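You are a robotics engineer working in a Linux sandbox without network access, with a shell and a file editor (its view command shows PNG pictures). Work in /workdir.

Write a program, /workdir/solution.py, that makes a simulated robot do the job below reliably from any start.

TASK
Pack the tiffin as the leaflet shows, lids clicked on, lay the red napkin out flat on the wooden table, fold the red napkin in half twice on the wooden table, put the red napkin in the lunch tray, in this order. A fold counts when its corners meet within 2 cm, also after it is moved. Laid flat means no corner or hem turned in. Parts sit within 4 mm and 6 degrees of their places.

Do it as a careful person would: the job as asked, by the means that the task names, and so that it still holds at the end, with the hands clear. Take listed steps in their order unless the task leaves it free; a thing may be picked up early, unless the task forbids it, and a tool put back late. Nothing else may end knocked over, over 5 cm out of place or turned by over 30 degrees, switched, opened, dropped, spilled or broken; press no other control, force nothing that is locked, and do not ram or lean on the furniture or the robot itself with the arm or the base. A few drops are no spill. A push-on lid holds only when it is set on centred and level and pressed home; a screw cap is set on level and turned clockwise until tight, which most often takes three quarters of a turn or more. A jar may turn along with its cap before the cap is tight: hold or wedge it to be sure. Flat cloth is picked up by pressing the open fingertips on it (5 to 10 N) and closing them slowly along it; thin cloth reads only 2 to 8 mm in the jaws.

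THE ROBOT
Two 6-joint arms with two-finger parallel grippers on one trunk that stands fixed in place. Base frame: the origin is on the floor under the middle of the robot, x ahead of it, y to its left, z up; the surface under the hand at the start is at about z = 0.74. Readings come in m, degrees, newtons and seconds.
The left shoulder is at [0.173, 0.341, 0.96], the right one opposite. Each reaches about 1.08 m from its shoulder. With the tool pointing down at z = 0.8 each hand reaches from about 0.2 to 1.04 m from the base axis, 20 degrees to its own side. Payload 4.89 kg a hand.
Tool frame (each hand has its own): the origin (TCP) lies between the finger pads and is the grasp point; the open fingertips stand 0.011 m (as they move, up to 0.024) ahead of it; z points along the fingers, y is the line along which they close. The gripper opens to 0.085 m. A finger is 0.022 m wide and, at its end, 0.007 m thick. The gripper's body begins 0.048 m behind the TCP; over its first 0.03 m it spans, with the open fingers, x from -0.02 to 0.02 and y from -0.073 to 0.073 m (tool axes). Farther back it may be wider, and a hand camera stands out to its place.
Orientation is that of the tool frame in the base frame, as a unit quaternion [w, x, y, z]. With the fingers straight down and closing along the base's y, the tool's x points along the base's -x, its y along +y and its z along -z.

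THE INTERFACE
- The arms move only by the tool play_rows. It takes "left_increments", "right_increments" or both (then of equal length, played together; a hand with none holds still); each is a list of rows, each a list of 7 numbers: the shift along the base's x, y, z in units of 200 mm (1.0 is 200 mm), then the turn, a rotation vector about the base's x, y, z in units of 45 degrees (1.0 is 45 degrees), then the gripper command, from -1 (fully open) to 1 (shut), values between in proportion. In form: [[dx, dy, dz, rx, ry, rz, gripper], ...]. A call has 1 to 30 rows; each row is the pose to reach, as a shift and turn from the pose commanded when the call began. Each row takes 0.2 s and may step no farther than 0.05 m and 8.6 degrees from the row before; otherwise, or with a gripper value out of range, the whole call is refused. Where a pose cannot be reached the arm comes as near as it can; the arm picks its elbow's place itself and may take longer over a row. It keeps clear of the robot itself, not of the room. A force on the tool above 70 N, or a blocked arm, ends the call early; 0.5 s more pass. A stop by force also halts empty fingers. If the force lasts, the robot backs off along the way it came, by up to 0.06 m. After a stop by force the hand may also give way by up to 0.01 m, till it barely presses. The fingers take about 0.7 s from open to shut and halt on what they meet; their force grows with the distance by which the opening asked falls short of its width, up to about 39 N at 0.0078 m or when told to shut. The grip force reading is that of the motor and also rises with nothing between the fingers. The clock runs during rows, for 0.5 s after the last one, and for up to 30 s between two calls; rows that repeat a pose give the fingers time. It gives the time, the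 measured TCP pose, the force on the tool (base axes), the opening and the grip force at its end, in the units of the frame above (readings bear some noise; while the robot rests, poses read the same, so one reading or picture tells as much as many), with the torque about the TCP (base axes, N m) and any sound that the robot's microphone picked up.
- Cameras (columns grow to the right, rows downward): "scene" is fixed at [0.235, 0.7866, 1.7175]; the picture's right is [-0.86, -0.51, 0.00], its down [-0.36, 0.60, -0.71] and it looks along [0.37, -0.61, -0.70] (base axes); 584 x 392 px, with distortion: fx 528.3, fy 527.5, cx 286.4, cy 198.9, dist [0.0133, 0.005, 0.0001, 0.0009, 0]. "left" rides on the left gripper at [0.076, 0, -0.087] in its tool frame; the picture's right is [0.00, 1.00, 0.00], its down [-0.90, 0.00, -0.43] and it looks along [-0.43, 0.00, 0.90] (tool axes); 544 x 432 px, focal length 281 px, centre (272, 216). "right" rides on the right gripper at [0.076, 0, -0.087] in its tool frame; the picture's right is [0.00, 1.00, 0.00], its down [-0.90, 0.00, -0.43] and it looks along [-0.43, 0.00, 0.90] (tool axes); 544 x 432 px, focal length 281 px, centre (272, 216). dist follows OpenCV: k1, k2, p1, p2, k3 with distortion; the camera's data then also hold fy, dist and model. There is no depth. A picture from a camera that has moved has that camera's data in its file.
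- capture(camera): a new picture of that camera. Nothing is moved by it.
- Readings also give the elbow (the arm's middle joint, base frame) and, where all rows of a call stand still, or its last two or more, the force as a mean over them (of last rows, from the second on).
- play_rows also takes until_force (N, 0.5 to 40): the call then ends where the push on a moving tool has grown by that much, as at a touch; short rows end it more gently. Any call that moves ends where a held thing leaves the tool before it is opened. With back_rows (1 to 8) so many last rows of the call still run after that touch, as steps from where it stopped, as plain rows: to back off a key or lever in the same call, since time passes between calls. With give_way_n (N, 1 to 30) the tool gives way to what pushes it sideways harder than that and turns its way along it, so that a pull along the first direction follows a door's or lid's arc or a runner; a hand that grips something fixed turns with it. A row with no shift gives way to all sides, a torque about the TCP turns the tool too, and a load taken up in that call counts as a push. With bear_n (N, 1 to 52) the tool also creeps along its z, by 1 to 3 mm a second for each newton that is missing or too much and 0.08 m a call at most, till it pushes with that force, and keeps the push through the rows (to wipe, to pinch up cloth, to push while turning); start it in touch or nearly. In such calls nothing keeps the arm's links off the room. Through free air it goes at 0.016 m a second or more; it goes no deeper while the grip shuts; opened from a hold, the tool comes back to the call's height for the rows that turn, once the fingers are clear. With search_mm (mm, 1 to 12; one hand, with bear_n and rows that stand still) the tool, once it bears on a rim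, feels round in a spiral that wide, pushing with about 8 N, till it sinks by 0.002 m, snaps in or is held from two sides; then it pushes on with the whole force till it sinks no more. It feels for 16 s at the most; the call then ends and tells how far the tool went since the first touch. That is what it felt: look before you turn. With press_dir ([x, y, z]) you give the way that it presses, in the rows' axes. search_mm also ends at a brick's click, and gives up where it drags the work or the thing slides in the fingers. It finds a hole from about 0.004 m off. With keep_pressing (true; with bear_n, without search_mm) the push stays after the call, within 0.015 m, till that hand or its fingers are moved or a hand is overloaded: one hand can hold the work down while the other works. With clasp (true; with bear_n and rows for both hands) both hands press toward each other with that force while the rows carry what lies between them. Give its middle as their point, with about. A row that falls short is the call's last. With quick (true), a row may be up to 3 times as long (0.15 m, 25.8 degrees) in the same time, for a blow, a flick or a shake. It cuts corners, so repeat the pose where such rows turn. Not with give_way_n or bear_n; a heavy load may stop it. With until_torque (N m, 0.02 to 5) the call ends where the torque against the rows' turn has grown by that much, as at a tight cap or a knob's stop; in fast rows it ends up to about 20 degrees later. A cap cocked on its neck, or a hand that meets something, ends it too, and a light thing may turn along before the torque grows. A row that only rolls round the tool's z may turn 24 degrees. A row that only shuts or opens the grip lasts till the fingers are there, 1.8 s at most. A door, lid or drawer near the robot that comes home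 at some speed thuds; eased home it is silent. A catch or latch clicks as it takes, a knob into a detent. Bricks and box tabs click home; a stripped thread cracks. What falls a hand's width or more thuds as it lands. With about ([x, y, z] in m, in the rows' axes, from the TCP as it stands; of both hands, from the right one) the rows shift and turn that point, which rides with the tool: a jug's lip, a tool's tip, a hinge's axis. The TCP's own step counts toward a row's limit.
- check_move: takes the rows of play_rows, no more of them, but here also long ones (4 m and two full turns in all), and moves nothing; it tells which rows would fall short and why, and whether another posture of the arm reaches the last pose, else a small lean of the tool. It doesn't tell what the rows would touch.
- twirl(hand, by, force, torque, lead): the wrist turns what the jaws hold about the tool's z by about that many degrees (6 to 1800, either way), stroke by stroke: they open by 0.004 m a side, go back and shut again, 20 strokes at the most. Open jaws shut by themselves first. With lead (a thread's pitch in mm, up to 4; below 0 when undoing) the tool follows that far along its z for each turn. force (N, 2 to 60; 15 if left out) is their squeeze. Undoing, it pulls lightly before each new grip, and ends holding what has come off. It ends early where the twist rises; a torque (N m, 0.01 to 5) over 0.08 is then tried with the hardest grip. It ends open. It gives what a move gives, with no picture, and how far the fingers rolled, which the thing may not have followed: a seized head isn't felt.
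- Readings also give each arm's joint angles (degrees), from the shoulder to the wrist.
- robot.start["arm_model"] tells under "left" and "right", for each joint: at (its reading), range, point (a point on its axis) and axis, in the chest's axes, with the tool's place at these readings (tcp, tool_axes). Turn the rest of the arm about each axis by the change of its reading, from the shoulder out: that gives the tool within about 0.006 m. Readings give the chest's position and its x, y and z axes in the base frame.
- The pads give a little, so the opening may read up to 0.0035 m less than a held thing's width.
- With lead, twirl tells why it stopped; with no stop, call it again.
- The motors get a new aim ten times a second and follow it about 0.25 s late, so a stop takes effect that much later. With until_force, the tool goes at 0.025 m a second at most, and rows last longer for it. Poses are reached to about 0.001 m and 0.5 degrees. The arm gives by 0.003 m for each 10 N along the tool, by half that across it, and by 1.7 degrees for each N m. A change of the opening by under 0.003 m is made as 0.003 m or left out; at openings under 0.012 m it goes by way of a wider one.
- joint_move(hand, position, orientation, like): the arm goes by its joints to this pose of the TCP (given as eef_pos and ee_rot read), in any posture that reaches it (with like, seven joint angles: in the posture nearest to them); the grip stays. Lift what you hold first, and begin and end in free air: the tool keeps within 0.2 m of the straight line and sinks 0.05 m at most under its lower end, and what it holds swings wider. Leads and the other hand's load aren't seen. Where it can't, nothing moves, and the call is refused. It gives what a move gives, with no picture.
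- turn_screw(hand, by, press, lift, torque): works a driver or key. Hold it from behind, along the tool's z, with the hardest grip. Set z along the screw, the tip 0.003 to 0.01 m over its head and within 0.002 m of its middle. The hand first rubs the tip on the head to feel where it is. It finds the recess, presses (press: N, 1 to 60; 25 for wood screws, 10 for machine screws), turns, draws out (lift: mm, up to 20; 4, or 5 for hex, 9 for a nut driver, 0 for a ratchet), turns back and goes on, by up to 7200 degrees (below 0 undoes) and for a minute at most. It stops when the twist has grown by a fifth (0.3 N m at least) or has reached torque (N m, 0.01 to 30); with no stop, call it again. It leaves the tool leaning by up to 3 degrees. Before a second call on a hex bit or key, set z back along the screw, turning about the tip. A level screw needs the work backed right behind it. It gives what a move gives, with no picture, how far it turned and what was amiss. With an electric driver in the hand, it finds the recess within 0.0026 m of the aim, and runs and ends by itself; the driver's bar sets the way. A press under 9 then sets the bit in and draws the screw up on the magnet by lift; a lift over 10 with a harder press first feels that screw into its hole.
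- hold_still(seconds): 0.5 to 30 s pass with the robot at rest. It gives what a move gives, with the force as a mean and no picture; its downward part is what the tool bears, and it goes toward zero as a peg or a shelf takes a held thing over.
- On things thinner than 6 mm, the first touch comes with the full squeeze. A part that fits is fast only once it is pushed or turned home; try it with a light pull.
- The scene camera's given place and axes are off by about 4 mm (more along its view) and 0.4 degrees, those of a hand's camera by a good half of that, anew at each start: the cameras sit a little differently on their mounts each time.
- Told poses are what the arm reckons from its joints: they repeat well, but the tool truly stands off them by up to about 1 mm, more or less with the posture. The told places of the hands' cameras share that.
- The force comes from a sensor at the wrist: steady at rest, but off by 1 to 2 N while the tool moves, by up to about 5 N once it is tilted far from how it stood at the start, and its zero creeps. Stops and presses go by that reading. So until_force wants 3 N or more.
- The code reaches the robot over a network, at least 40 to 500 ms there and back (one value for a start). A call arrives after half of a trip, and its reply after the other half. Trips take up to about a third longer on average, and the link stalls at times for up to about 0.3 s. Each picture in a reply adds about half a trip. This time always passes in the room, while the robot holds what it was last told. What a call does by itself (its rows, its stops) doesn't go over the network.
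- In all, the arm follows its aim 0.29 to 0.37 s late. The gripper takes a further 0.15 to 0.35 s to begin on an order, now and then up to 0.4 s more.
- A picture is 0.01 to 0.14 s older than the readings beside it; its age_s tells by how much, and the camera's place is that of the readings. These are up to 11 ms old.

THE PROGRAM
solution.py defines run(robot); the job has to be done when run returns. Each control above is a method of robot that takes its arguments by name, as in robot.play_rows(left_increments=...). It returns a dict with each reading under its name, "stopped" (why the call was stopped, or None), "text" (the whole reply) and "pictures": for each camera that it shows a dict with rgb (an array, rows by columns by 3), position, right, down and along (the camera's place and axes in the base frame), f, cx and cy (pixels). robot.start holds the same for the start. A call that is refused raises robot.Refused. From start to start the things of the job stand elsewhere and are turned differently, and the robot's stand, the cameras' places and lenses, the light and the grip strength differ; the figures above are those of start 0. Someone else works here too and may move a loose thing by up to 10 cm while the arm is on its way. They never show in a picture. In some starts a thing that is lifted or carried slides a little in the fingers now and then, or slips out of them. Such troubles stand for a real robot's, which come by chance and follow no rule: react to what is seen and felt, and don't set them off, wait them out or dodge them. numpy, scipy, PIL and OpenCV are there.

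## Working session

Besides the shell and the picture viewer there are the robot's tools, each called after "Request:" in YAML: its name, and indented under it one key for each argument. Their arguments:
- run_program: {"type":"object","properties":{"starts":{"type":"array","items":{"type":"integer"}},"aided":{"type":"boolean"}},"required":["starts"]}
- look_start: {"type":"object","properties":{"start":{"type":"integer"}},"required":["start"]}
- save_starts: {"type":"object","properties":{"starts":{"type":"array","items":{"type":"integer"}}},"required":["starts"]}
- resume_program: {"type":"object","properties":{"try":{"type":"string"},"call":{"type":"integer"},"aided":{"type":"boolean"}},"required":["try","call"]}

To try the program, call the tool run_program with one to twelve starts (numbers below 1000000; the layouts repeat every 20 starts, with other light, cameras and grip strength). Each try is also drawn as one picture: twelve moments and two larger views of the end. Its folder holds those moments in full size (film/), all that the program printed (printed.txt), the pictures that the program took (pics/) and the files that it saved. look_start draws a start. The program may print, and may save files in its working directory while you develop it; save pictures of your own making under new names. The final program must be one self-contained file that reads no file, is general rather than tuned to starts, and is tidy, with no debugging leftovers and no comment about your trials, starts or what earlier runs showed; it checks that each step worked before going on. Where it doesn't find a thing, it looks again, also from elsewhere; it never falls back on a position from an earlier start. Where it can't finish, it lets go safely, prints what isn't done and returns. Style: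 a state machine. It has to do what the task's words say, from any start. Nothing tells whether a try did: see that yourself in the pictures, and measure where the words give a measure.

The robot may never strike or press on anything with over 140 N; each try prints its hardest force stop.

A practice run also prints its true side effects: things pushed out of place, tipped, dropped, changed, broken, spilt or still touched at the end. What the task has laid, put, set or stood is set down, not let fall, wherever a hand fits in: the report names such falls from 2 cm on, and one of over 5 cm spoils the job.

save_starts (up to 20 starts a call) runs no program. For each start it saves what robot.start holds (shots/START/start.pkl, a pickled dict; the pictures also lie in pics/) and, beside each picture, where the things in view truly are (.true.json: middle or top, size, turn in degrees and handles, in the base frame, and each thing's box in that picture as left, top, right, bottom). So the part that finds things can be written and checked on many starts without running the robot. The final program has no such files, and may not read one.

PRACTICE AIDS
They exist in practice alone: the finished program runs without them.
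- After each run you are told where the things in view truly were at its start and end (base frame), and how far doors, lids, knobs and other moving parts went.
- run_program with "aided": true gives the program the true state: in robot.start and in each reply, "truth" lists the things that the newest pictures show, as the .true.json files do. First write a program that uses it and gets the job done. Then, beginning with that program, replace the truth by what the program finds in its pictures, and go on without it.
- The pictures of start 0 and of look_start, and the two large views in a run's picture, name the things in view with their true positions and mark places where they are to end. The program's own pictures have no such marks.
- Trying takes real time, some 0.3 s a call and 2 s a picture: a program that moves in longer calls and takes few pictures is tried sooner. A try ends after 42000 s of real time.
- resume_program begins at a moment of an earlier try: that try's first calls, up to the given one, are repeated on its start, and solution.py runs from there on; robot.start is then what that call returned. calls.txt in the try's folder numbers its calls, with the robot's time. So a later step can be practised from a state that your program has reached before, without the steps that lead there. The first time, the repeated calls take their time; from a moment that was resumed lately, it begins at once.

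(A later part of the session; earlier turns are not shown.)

View /workdir/v/a.png

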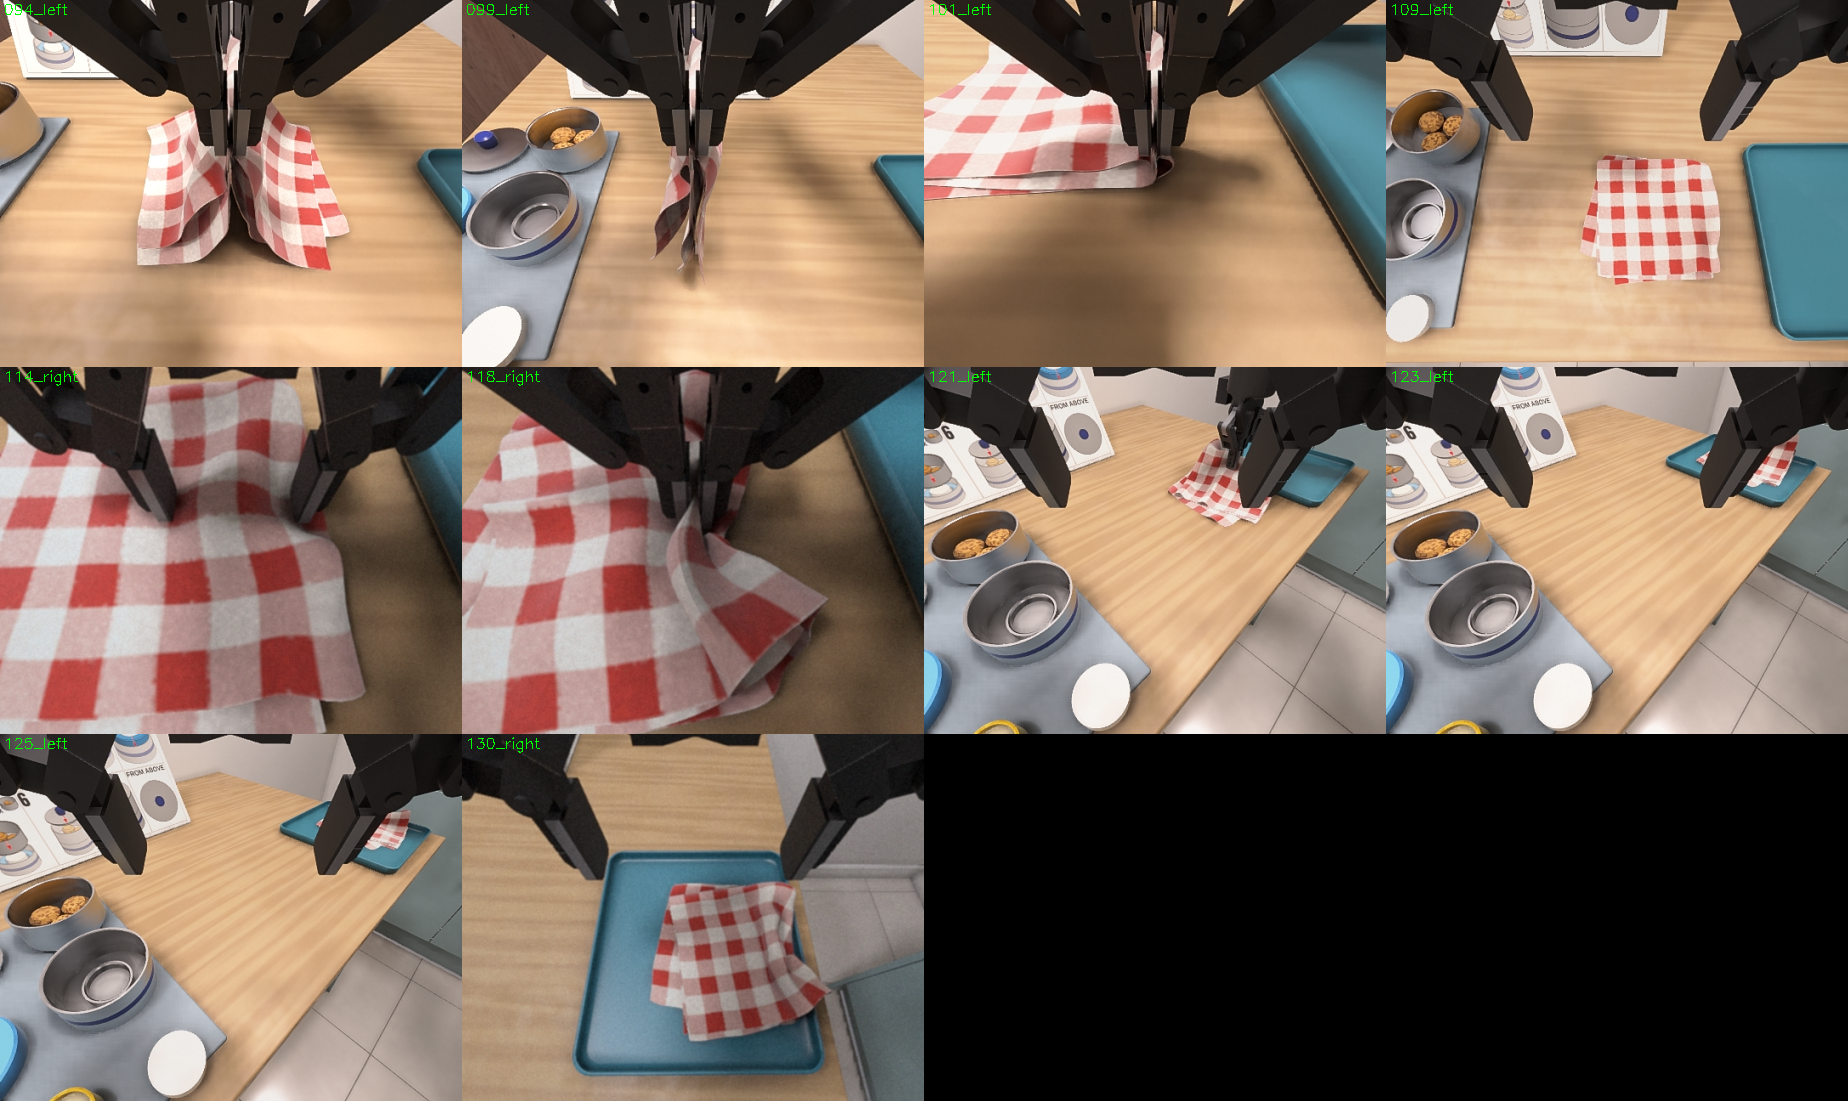

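```bash
cd /workdir && ls && ls dev runs v && cat dev/base.py && cat dev/kin.py
```

```text
dev
pics
runs
shots
solution.py
start0
v
dev:
base.py
e1.py
e2.py
e3.py
kin.py
last.sh
mont.py
t.py

runs:
002_start0
003_start0
004_start0
005_start0
006_start0
007_start0
008_start0
009_start0
010_start0
011_start0
012_start0
013_start0
014_start0
015_start0

v:
a.png
b.png
c.png
m0.png
m12.png
m18.png
m6.png
import numpy as np, cv2, pickle, json
from scipy.spatial.transform import Rotation as Rot

DOWN = Rot.from_quat([0, 1, 0, 0])
def quat_rot(q): return Rot.from_quat([q[1], q[2], q[3], q[0]])
def down(yaw=0, pitch=0, roll=0):
    return Rot.from_euler('z', yaw, degrees=True) * Rot.from_euler('y', -pitch, degrees=True) * Rot.from_euler('x', roll, degrees=True) * DOWN
def gcmd(gap): return float(np.clip(1 - 2 * gap / 0.085, -1, 1))

class Bot:
    def __init__(s, robot):
        s.r = robot; s.last = robot.start; s.n = 0
        s.gap = {h: (0.085 if s.last[h+'_finger_force'] < 3 and s.last[h+'_finger_gap']>0.083 else s.last[h+'_finger_gap'] if s.last[h+'_finger_force'] < 3 else 0) for h in ('left', 'right')}
    def pos(s, h): return np.array(s.last[h + '_eef_pos'], float)
    def rot(s, h): return quat_rot(s.last[h + '_ee_rot'])
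    def force(s, h): return np.array(s.last[h + '_contact_force'], float)
    def move(s, speed=0.04, turn=8.0, hold=0, verbose=False, minrows=1, **kw):
        goals = {h: kw.pop(h) for h in ('left', 'right') if h in kw}
        while True:
            d = {}; n = minrows
            for h, (p, R, g) in goals.items():
                dp = np.zeros(3) if p is None else np.array(p) - s.pos(h)
                dr = np.zeros(3) if R is None else (R * s.rot(h).inv()).as_rotvec(degrees=True)
                g0 = s.gap[h]
                if g is not None: s.gap[h] = g
                d[h] = dp, dr, g0
                n = max(n, int(np.ceil(np.linalg.norm(dp) / speed)), int(np.ceil(np.linalg.norm(dr) / turn)))
            m = min(n, 30 - hold)
            args = {}
            for h, (dp, dr, g0) in d.items():
                rows = [[*(dp * k / n / 0.2), *(dr * k / n / 45), gcmd(g0 + (s.gap[h] - g0) * k / m)] for k in range(1, m + 1)]
                rows += [rows[-1]] * hold
                args[h + '_increments'] = [[float(v) for v in r] for r in rows]
            s.last = s.r.play_rows(**args, **kw)
            if verbose: print(s.last['text'])
            s.show(goals)
            if m == n or s.last['stopped']: return s.last
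    def show(s, hs):
        l = s.last
        if getattr(s, "quiet", 0) and not l["stopped"]: return
        for h in hs:
            print(f"t={l['time_s']} {h} p={l[h+'_eef_pos']} F={l[h+'_contact_force']} T={l[h+'_wrist_torque']} gap={l[h+'_finger_gap']} gf={l[h+'_finger_force']} stop={l['stopped']}",
                  {k: v for k, v in l.items() if not k.startswith(('left', 'right', 'chest')) and k not in ('text', 'pictures', 'truth', 'time_s', 'stopped')})
    def cap(s, cam, name=None):
        r = s.r.capture(camera=cam)
        s.n += 1
        pickle.dump(dict(r, state={k: v for k, v in s.last.items() if k not in ('pictures',)}), open(f'cap_{name or s.n}.pkl', 'wb'))
        return r
def things(r):
    t = r.get('truth')
    if isinstance(t, dict): t = t.get('things', t)
    return {x['name']: x for x in t}

def nap(b, r=None):
    t = things(r or b.last).get('red napkin')
    print('NAP', t and {k: v for k, v in t.items() if k not in ('name', 'corners', 'box')})
    return t and np.array(t['own_corners'])

def drag(b, f=4, lean=15, **hands):
    sg = {'left': -1, 'right': 1}
    off = lambda h: np.array([0, -sg[h] * 0.024 * np.sin(np.radians(lean))])
    b.move(**{h: ([*(np.array(a) + off(h)), 0.85], down(0, 0, sg[h] * lean), 0.0) for h, (a, c) in hands.items()})
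    b.move(**{h: ([*(np.array(a) + off(h)), 0.772], None, 0.0) for h, (a, c) in hands.items()}, speed=0.02)
    b.move(**{h: (None, None, None) for h in hands}, minrows=6, bear_n=f, press_dir=[0, 0, -1])
    b.move(**{h: (b.pos(h) + [*(np.array(c) - a), 0], None, None) for h, (a, c) in hands.items()}, speed=0.008, bear_n=f, press_dir=[0, 0, -1])
    nap(b)
    b.move(**{h: (b.pos(h) + [0, 0, 0.1], None, None) for h in hands}, speed=0.02)
def view(b, x=0.77, y=0.0):
    b.move(left=([x-0.03, y, 1.0], down(0, -8), 0.085), right=([0.55, -0.42, 1.0], down(0, 0), 0.085))
    b.move(left=([x-0.03, y, 1.0], down(0, -8), 0.085))
    r = b.cap('left'); return nap(b, r)

def pinch(b, f=6, gap=0.04, n=10, pics=True, **hands):
    b.move(**{h: ([*a, 0.85], down(yaw), gap) for h, (a, yaw) in hands.items()})
    b.move(**{h: ([*a, 0.769], down(yaw), gap) for h, (a, yaw) in hands.items()}, speed=0.02)
    b.move(**{h: (None, None, None) for h in hands}, minrows=8, bear_n=f)
    if pics:
        for h in hands: b.cap(h)
    b.move(**{h: (None, None, 0.0) for h in hands}, minrows=n, hold=3, bear_n=f)
    nap(b)
    if pics:
        for h in hands: b.cap(h)
def rel(b, d, **kw):
    return b.move(**{h: (b.pos(h) + v, None, None) for h, v in d.items()}, **kw)

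def path(b, paths, hold=0, **kw):
    """paths: hand -> list of (pos, rot, gap)"""
    n = len(next(iter(paths.values())))
    for i in range(0, n, 30):
        args = {}
        for h, P in paths.items():
            p0, R0 = b.pos(h), b.rot(h)
            args[h + '_increments'] = [[*map(float, (np.array(p) - p0) / 0.2), *map(float, (R * R0.inv()).as_rotvec(degrees=True) / 45), gcmd(g)] for p, R, g in P[i:i + 30]]
            b.gap[h] = P[i:i + 30][-1][2]
        b.last = b.r.play_rows(**args, **kw); b.show(paths)
        if b.last['stopped']: break
def tip(p, R): return np.array(p) - R.apply([0, 0, 0.024])
def wrot(axis, deg): return Rot.from_rotvec(np.array(axis, float) / np.linalg.norm(axis) * deg, degrees=True)
def widths(b, tag, h='left'):
    t = things(b.last).get('red napkin')
    if not t: return print(tag, 'no truth')
    c = np.array(t['own_corners'])
    l = b.last
    print(tag, c[:, :].round(3).tolist(), 'wB %.3f wT %.3f' % (c[0,1]-c[1,1], c[3,1]-c[2,1]), l[h+'_finger_gap'], l[h+'_finger_force'], l[h+'_contact_force'], l[h+'_eef_pos'][2], l['time_s'], l['stopped'])
def check(b, **goals):
    args = {}
    for h, (p, R) in goals.items():
        args[h + '_increments'] = [[*map(float, (np.array(p) - b.pos(h)) / 0.2), *map(float, (R * b.rot(h).inv()).as_rotvec(degrees=True) / 45), gcmd(b.gap[h])]]
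    r = b.r.check_move(**args)
    return r
import numpy as np, pickle
from base import *
S = pickle.load(open('/workdir/shots/19/start.pkl', 'rb'))
def fk(h, q):
    m = S['arm_model'][h]; R = np.eye(3); t = np.array([0, 0, 0.96]); pts = []; axs = []
    for a, p, at, qi in zip(m['axis'], m['point'], m['at'], q):
        pts.append(R @ p + t); axs.append(R @ a)
        Rj = Rot.from_rotvec(np.array(a) * (qi - at), degrees=True).as_matrix()
        t = t + R @ (p - Rj @ p); R = R @ Rj
    return R @ m['tcp'] + t, R @ np.array(m['tool_axes']).T, np.array(pts), np.array(axs)
def ik(h, p, R):
    m = S['arm_model'][h]; q = np.array(m['at'], float); R = R.as_matrix()
    for i in range(200):
        x, M, pts, axs = fk(h, q)
        e = np.r_[p - x, 0.2 * Rot.from_matrix(R @ M.T).as_rotvec()]
        if np.linalg.norm(e) < 1e-4: break
        J = np.vstack([np.cross(axs, x - pts).T, 0.2 * axs.T])
        dq = np.degrees(J.T @ np.linalg.solve(J @ J.T + 1e-3 * np.eye(6), e))
        q += dq * min(1, 15 / np.abs(dq).max()); q[3] = max(q[3], 2)
    return q, np.linalg.norm(e)
def caps(h, q):
    x, M, P, A = fk(h, q)
    T = lambda v: x + M @ v
    u = lambda v: v / np.linalg.norm(v)
    w3 = T([0, 0, -0.242])
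    return {'fore': (P[3], P[4], 0.042), 'w1': (P[4] - 0.02 * u(P[5] - P[4]), P[5], 0.042), 'w2': (P[5] - 0.02 * u(w3 - P[5]), w3, 0.042), 'w3': (T([0, 0, -0.262]), T([0, 0, -0.1]), 0.042),
            'cam': (T([0.078, 0, -0.095]), T([0.04, 0, -0.11]), 0.022), 'box': (T([-0.045, 0, -0.085]), T([-0.045, 0, -0.105]), 0.017), 'fing': (T([0, 0.05, -0.06]), T([0, -0.05, -0.06]), 0.022)}
def segd(a, b):
    t = np.linspace(0, 1, 25)[:, None]
    A = a[0] + t * (a[1] - a[0]); B = b[0] + t * (b[1] - b[0])
    return np.linalg.norm(A[:, None] - B[None], axis=2).min() - a[2] - b[2]
def pair(pl, Rl, pr, Rr):
    ql, el = ik('left', tip(pl, Rl), Rl); qr, er = ik('right', tip(pr, Rr), Rr)
    cl, cr = caps('left', ql), caps('right', qr)
    d = min((segd(a, b), i, j) for i, a in cl.items() for j, b in cr.items())
    return 'err %.3f %.3f elbow %.0f %.0f j6 %.0f %.0f clear %.3f %s %s' % (el, er, ql[3], qr[3], ql[6], qr[6], *d)
```

```bash
cd /workdir && cat dev/e3.py && cat dev/mont.py dev/last.sh && cat shots/0/pics/*scene*.true.json | head -c 6000
```

```text
def run(robot):
    b = Bot(robot); b.quiet = True
    b.gap = dict(left=0, right=0)
    Rr = wrot([0, 1, 0], 7) * down(179.9)
    Rl = wrot([0, 1, 0], -15) * down(0)
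    pl, pr = np.array([0.705, 0, 0.745]), np.array([0.835, 0, 0.743])
    def both(v, **kw):
        b.move(left=(tip(pl + v, Rl), Rl, None), right=(tip(pr + v, Rr), Rr, None), **kw)
        print([l for l in b.last['text'].split('\n') if not l.startswith(('left_', 'right_', 'chest', 'left joints', 'right joints'))], b.last['right_joint angles'])
    both([-0.02, 0.08, 0.17], speed=0.015); widths(b, 'up')
    both([-0.06, 0.02, 0.18], speed=0.015); widths(b, 'up')
    both([-0.08, 0.08, 0.18], speed=0.015); widths(b, 'up'); b.cap('left')
    both([-0.08, -0.12, 0.006], speed=0.015); widths(b, 'dn'); b.cap('left')
    b.move(left=(None, None, 0.03), right=(None, None, 0.03), minrows=1, hold=1)
    both([-0.08, -0.15, 0.08], speed=0.02)
    b.move(right=([0.7, -0.35, 0.9], down(90), 0.06))
    c = view(b, 0.72)
    b.move(left=([0.55, 0.2, 0.95], down(-45, 20), 0.085), right=([0.7, -0.13, 0.9], down(0), 0.06))
    b.quiet = False
    x = c[:, 0].mean() + 0.085
    b.move(right=([x, -0.105, 0.766], down(0), 0.06), speed=0.03)
    b.move(right=(None, None, None), minrows=5, bear_n=12); b.cap('right')
    b.move(right=(None, None, 0.015), minrows=6, bear_n=10); widths(b, 15)
    b.move(right=(None, None, 0.0), minrows=1, hold=1, bear_n=3); widths(b, 0)
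    b.move(right=(None, None, 0.0), minrows=3, bear_n=3); widths(b, 0); b.cap('right')
    b.move(right=([x, -0.16, 0.81], down(0), 0.0), speed=0.012); widths(b, 0); b.cap('left')
    b.move(right=([0.665, -0.37, 0.81], down(0), 0.0), speed=0.015); widths(b, 0); b.cap('left')
    b.move(right=([0.665, -0.41, 0.774], down(0), 0.0), speed=0.012); widths(b, 0); b.cap('left')
    b.move(right=(None, None, 0.025), minrows=1, hold=1)
    b.move(right=([0.665, -0.42, 0.84], down(0), None), speed=0.02)
    b.move(right=([0.64, -0.32, 0.94], down(0), 0.085))
    nap(b, b.cap('right'))
import sys, cv2, numpy as np, argparse, os
ap=argparse.ArgumentParser(); ap.add_argument('out'); ap.add_argument('files',nargs='+'); ap.add_argument('-c',type=int,default=2); ap.add_argument('-s',type=float,default=1); ap.add_argument('-r',action='store_true')
a=ap.parse_args()
ims=[]
for f in a.files:
    im=cv2.imread(f)
    if a.r: im=im[::-1,::-1].copy()
    im=cv2.resize(im,None,fx=a.s,fy=a.s,interpolation=cv2.INTER_CUBIC if a.s>1 else cv2.INTER_AREA)
    cv2.putText(im,os.path.basename(f)[:-4],(3,14),0,0.5,(0,255,0),1)
    ims.append(im)
H=max(i.shape[0] for i in ims); W=max(i.shape[1] for i in ims)
ims=[cv2.copyMakeBorder(i,0,H-i.shape[0],0,W-i.shape[1],0) for i in ims]
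while len(ims)%a.c: ims.append(np.zeros_like(ims[0]))
cv2.imwrite(a.out,np.vstack([np.hstack(ims[i:i+a.c]) for i in range(0,len(ims),a.c)]))
#!/bin/bash
# montage of the last run's pictures
R=$(ls -d runs/*/ | sort | tail -1)
echo $R
python3 dev/mont.py v/a.png $(ls $R/pics/*.png | grep -v '/000_') "$@"
{"time_s": 0.0, "things": [{"name": "bottom tiffin tin", "centre": [0.676, 0.269, 0.771], "size": [0.104, 0.104, 0.046], "yaw": -90.0, "tilt": 0, "foot_top_z": [0.748, 0.794], "box": [214, 272, 264, 324]}, {"name": "mini mayo tub", "centre": [0.575, 0.343, 0.762], "size": [0.044, 0.044, 0.028], "yaw": 104.0, "tilt": 0, "foot_top_z": [0.748, 0.776], "box": [253, 335, 272, 346]}, {"name": "cooling ring", "centre": [0.681, 0.401, 0.758], "size": [0.094, 0.094, 0.021], "yaw": -90.0, "tilt": 0, "foot_top_z": [0.748, 0.769], "box": [176, 324, 224, 370]}, {"name": "cutlet tin", "centre": [0.814, 0.269, 0.773], "size": [0.104, 0.104, 0.05], "yaw": -90.0, "tilt": 0, "foot_top_z": [0.748, 0.798], "box": [164, 246, 213, 295]}, {"name": "white tub lid", "centre": [0.556, 0.26, 0.755], "size": [0.052, 0.052, 0.014], "yaw": -48.0, "tilt": 0, "foot_top_z": [0.748, 0.761], "box": [277, 312, 302, 337]}, {"name": "tiffin lid", "centre": [0.814, 0.399, 0.765], "size": [0.104, 0.104, 0.034], "yaw": -90.0, "tilt": 0, "foot_top_z": [0.748, 0.782], "box": [126, 297, 177, 340]}, {"name": "red napkin", "centre": [0.734, 0.007, 0.754], "corners": [[0.573, 0.087, 0.742], [0.569, -0.078, 0.741], [0.894, -0.089, 0.744], [0.901, 0.091, 0.741]], "top_z": 0.791, "own_corners": [[0.901, 0.091, 0.741], [0.894, -0.089, 0.744], [0.569, -0.078, 0.741], [0.573, 0.087, 0.742]], "lies_open": 0.4, "box": [209, 177, 355, 269]}, {"name": "wooden table", "top": [0.892, 0.005, 0.74], "size": [0.94, 0.773], "yaw": -90.0},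 {"name": "lunch tray", "top": [0.665, -0.324, 0.744], "size": [0.237, 0.262], "yaw": -89.0}, {"name": "lunch tray", "centre": [0.665, -0.324, 0.749], "size": [0.245, 0.27, 0.018], "yaw": -89.0, "tilt": 0, "foot_top_z": [0.74, 0.758], "box": [303, 119, 422, 197]}]}
```

View /workdir/start0/pics/000_scene.png

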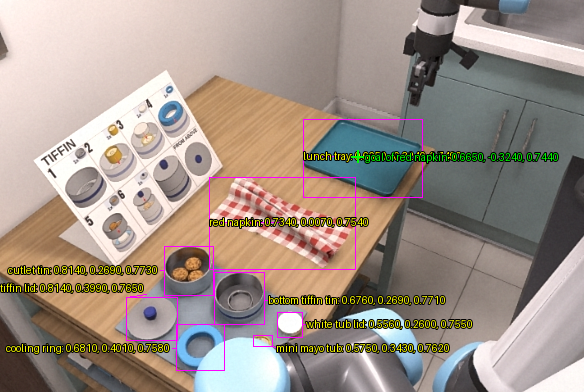

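```bash
cd /workdir && ls runs/002_start0/pics runs/002_start0 | head -80; python3 - <<'E'
import json,glob
for s in range(20):
    T={}
    for f in glob.glob(f'shots/{s}/pics/*.true.json'):
        for t in json.load(open(f))['things']:
            T[t['name']+('_top' if 'top' in t else '')]=t
    tb=T['wooden table_top']['top']
    print(s,'table',tb)
    for n in ['bottom tiffin tin','mini mayo tub','white tub lid','cooling ring','cutlet tin','tiffin lid','lunch tray']:
        if n in T:
            t=T[n]; print('   %-18s'%n,t['centre'],'rel',[round(t['centre'][0]-tb[0],3),round(t['centre'][1]-tb[1],3)],'tilt',t['tilt'],t['foot_top_z'],'yaw',t['yaw'])
E
```

```text
runs/002_start0:
calls.txt
cap_1.pkl
cap_10.pkl
cap_11.pkl
cap_12.pkl
cap_13.pkl
cap_14.pkl
cap_15.pkl
cap_2.pkl
cap_3.pkl
cap_4.pkl
cap_5.pkl
cap_6.pkl
cap_7.pkl
cap_8.pkl
cap_9.pkl
film
film.png
pics
printed.txt
solution.py

runs/002_start0/pics:
000_left.json
000_left.png
000_right.json
000_right.png
000_scene.json
000_scene.png
002_left.json
002_left.png
005_left.json
005_left.png
007_left.json
007_left.png
009_left.json
009_left.png
011_left.json
011_left.png
014_left.json
014_left.png
016_left.json
016_left.png
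018_left.json
018_left.png
021_left.json
021_left.png
023_left.json
023_left.png
025_left.json
025_left.png
027_left.json
027_left.png
031_left.json
031_left.png
034_right.json
034_right.png
035_scene.json
035_scene.png
0 table [0.892, 0.005, 0.74]
   bottom tiffin tin  [0.676, 0.269, 0.771] rel [-0.216, 0.264] tilt 0 [0.748, 0.794] yaw -90.0
   mini mayo tub      [0.575, 0.343, 0.762] rel [-0.317, 0.338] tilt 0 [0.748, 0.776] yaw 104.0
   white tub lid      [0.556, 0.26, 0.755] rel [-0.336, 0.255] tilt 0 [0.748, 0.761] yaw -48.0
   cooling ring       [0.681, 0.401, 0.758] rel [-0.211, 0.396] tilt 0 [0.748, 0.769] yaw -90.0
   cutlet tin         [0.814, 0.269, 0.773] rel [-0.078, 0.264] tilt 0 [0.748, 0.798] yaw -90.0
   tiffin lid         [0.814, 0.399, 0.765] rel [-0.078, 0.394] tilt 0 [0.748, 0.782] yaw -90.0
   lunch tray         [0.665, -0.324, 0.749] rel [-0.227, -0.329] tilt 0 [0.74, 0.758] yaw -89.0
1 table [0.793, -0.145, 0.74]
   bottom tiffin tin  [0.576, 0.119, 0.771] rel [-0.217, 0.264] tilt 0 [0.748, 0.794] yaw -90.0
   mini mayo tub      [0.446, 0.218, 0.762] rel [-0.347, 0.363] tilt 0 [0.748, 0.776] yaw -34.0
   white tub lid      [0.471, 0.113, 0.755] rel [-0.322, 0.258] tilt 0 [0.748, 0.761] yaw 20.0
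   cooling ring       [0.581, 0.251, 0.758] rel [-0.212, 0.396] tilt 0 [0.748, 0.769] yaw -90.0
   cutlet tin         [0.714, 0.119, 0.773] rel [-0.079, 0.264] tilt 0 [0.748, 0.798] yaw -90.0
   tiffin lid         [0.714, 0.249, 0.765] rel [-0.079, 0.394] tilt 0 [0.748, 0.782] yaw -90.0
   lunch tray         [0.591, -0.473, 0.749] rel [-0.202, -0.328] tilt 0 [0.74, 0.758] yaw -90.0Traceback (most recent call last):
  File "<stdin>", line 7, in <module>
KeyError: 'wooden table_top'
```

```bash
cd /workdir && python3 - <<'E'
import json,glob
for s in range(20):
    T={}
    for f in glob.glob(f'shots/{s}/pics/*.true.json'):
        for t in json.load(open(f))['things']:
            T[t['name']+('_top' if 'top' in t else '')]=t
    print(s,T.get('wooden table_top',{}).get('top'), end=' ')
    for n in ['bottom tiffin tin','mini mayo tub','white tub lid','cooling ring','cutlet tin','tiffin lid','lunch tray']:
        if n in T:
            t=T[n]; print(n.split()[0][:4],t['centre'][:2],('T%d'%t['tilt'] if t['tilt'] else ''),end=' ')
    print()
E
cd runs/002_start0/pics && python3 ../../../dev/mont.py ../../../v/a.png 002_left.png 005_left.png 007_left.png 009_left.png 011_left.png 014_left.png -c 3 -r
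```

```text
0 [0.892, 0.005, 0.74] bott [0.676, 0.269]  mini [0.575, 0.343]  whit [0.556, 0.26]  cool [0.681, 0.401]  cutl [0.814, 0.269]  tiff [0.814, 0.399]  lunc [0.665, -0.324]  
1 [0.793, -0.145, 0.74] bott [0.576, 0.119]  mini [0.446, 0.218]  whit [0.471, 0.113]  cool [0.581, 0.251]  cutl [0.714, 0.119]  tiff [0.714, 0.249]  lunc [0.591, -0.473]  
2 None bott [0.626, 0.169]  mini [0.539, 0.349]  whit [0.492, 0.264]  cool [0.631, 0.301]  cutl [0.764, 0.169]  tiff [0.764, 0.299]  lunc [0.641, -0.423]  
3 [0.792, -0.095, 0.74] bott [0.576, 0.169]  mini [0.46, 0.103] T21 whit [0.443, 0.223]  cool [0.581, 0.301]  cutl [0.714, 0.169]  tiff [0.714, 0.299]  lunc [0.591, -0.423]  
4 [0.942, -0.095, 0.74] bott [0.724, 0.168]  mini [0.609, 0.326]  whit [0.597, 0.097] T10 cool [0.732, 0.3]  cutl [0.862, 0.166]  tiff [0.864, 0.296]  
5 [0.942, 0.005, 0.74] bott [0.726, 0.277]  mini [0.581, 0.424] T18 whit [0.592, 0.307]  cool [0.731, 0.409]  cutl [0.864, 0.277]  tiff [0.864, 0.407]  lunc [0.741, -0.323]  
6 [0.842, -0.045, 0.74] bott [0.626, 0.219]  mini [0.507, 0.302]  whit [0.507, 0.149] T12 cool [0.631, 0.351]  cutl [0.764, 0.219]  tiff [0.764, 0.349]  lunc [0.641, -0.373]  
7 [0.843, -0.095, 0.74] bott [0.623, 0.177]  mini [0.519, 0.22]  whit [0.524, 0.099] T11 cool [0.628, 0.309]  cutl [0.761, 0.177]  tiff [0.761, 0.307]  lunc [0.619, -0.427]  
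8 [0.843, -0.095, 0.74] bott [0.626, 0.169]  mini [0.48, 0.306] T17 whit [0.511, 0.09] T10 cool [0.631, 0.301]  cutl [0.764, 0.169]  tiff [0.764, 0.299]  lunc [0.641, -0.423]  
9 [0.742, 0.055, 0.74] bott [0.526, 0.319]  mini [0.425, 0.401]  whit [0.389, 0.257] T10 cool [0.531, 0.451]  cutl [0.664, 0.319]  tiff [0.664, 0.449]  lunc [0.541, -0.273]  
10 [0.892, 0.005, 0.74] bott [0.607, 0.177] T6 mini [0.529, 0.447] T19 whit [0.575, 0.286]  cool [0.679, 0.405]  cutl [0.813, 0.274]  tiff [0.812, 0.404]  lunc [0.691, -0.323]  
11 [0.793, -0.045, 0.74] bott [0.577, 0.217]  mini [0.472, 0.372]  whit [0.438, 0.252] T18 cool [0.575, 0.349]  cutl [0.715, 0.224]  tiff [0.708, 0.354]  lunc [0.591, -0.373]  
12 [0.842, 0.055, 0.74] bott [0.626, 0.319]  mini [0.482, 0.408] T19 whit [0.526, 0.333]  cool [0.631, 0.451]  cutl [0.764, 0.319]  tiff [0.764, 0.449]  lunc [0.641, -0.273]  
13 [0.793, -0.045, 0.74] bott [0.576, 0.219]  mini [0.432, 0.317] T19 whit [0.464, 0.175]  cool [0.581, 0.351]  cutl [0.714, 0.219]  tiff [0.714, 0.349]  lunc [0.577, -0.373]  
14 [0.892, 0.005, 0.74] bott [0.676, 0.269]  mini [0.549, 0.452]  whit [0.582, 0.325]  cool [0.681, 0.401]  cutl [0.814, 0.269]  tiff [0.814, 0.399]  lunc [0.691, -0.323]  
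15 [0.793, -0.095, 0.74] bott [0.576, 0.169]  mini [0.438, 0.098] T16 whit [0.478, 0.334]  cool [0.581, 0.301]  cutl [0.714, 0.169]  tiff [0.714, 0.299]  lunc [0.591, -0.423]  
16 [0.893, -0.095, 0.74] bott [0.599, 0.126]  mini [0.543, 0.335]  whit [0.556, 0.25]  cool [0.681, 0.301]  cutl [0.814, 0.169]  tiff [0.814, 0.299]  lunc [0.691, -0.423]  
17 [0.892, 0.005, 0.74] bott [0.676, 0.269]  mini [0.56, 0.361]  whit [0.566, 0.259]  cool [0.681, 0.401]  cutl [0.814, 0.269]  tiff [0.814, 0.399]  lunc [0.691, -0.323]  
18 [0.842, -0.045, 0.74] bott [0.625, 0.214]  mini [0.501, 0.302]  whit [0.488, 0.162] T11 cool [0.632, 0.346]  cutl [0.763, 0.212]  tiff [0.765, 0.342]  lunc [0.641, -0.373]  
19 [0.793, -0.095, 0.74] bott [0.576, 0.169]  mini [0.449, 0.321]  whit [0.444, 0.11] T11 cool [0.581, 0.301]  cutl [0.714, 0.169]  tiff [0.714, 0.299]  lunc [0.591, -0.423]  
```

View /workdir/v/a.png

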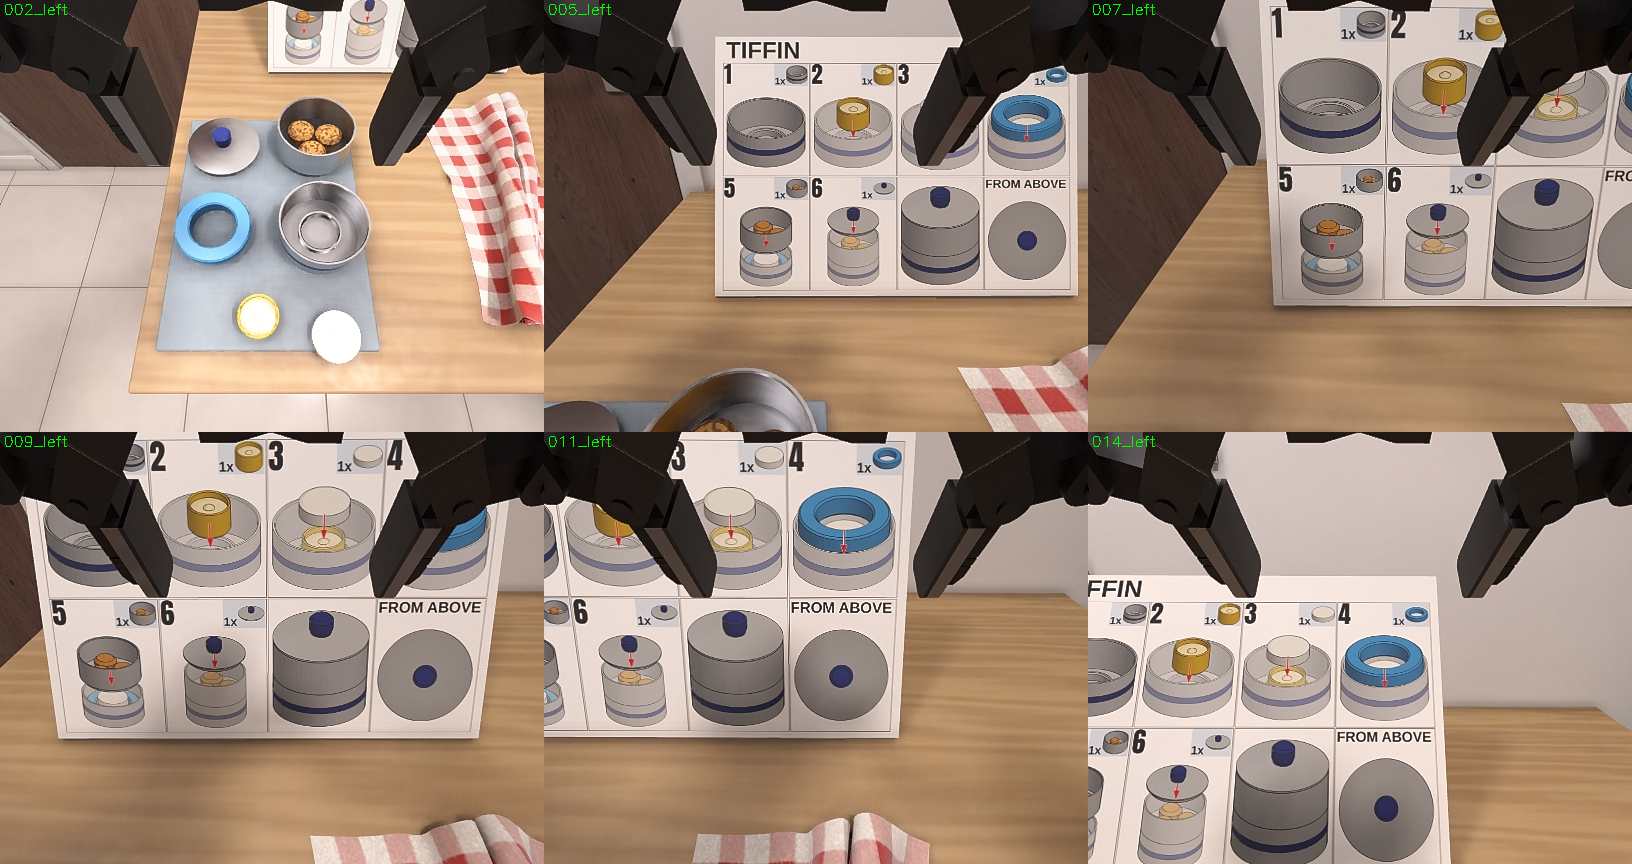

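```bash
cd /workdir/runs/002_start0/pics && python3 ../../../dev/mont.py ../../../v/a.png 016_left.png 018_left.png 021_left.png 023_left.png 025_left.png 027_left.png  -c 3 -r; cat 021_left.json
```

```text
{"position": [0.758, 0.2682, 0.948], "right": [-0.0032, 1.0, -0.0016], "down": [0.9026, 0.0037, 0.4304], "along": [0.4304, -0.0001, -0.9026], "f": 281.0, "cx": 272.0, "cy": 216.0, "age_s": 0.038}
```

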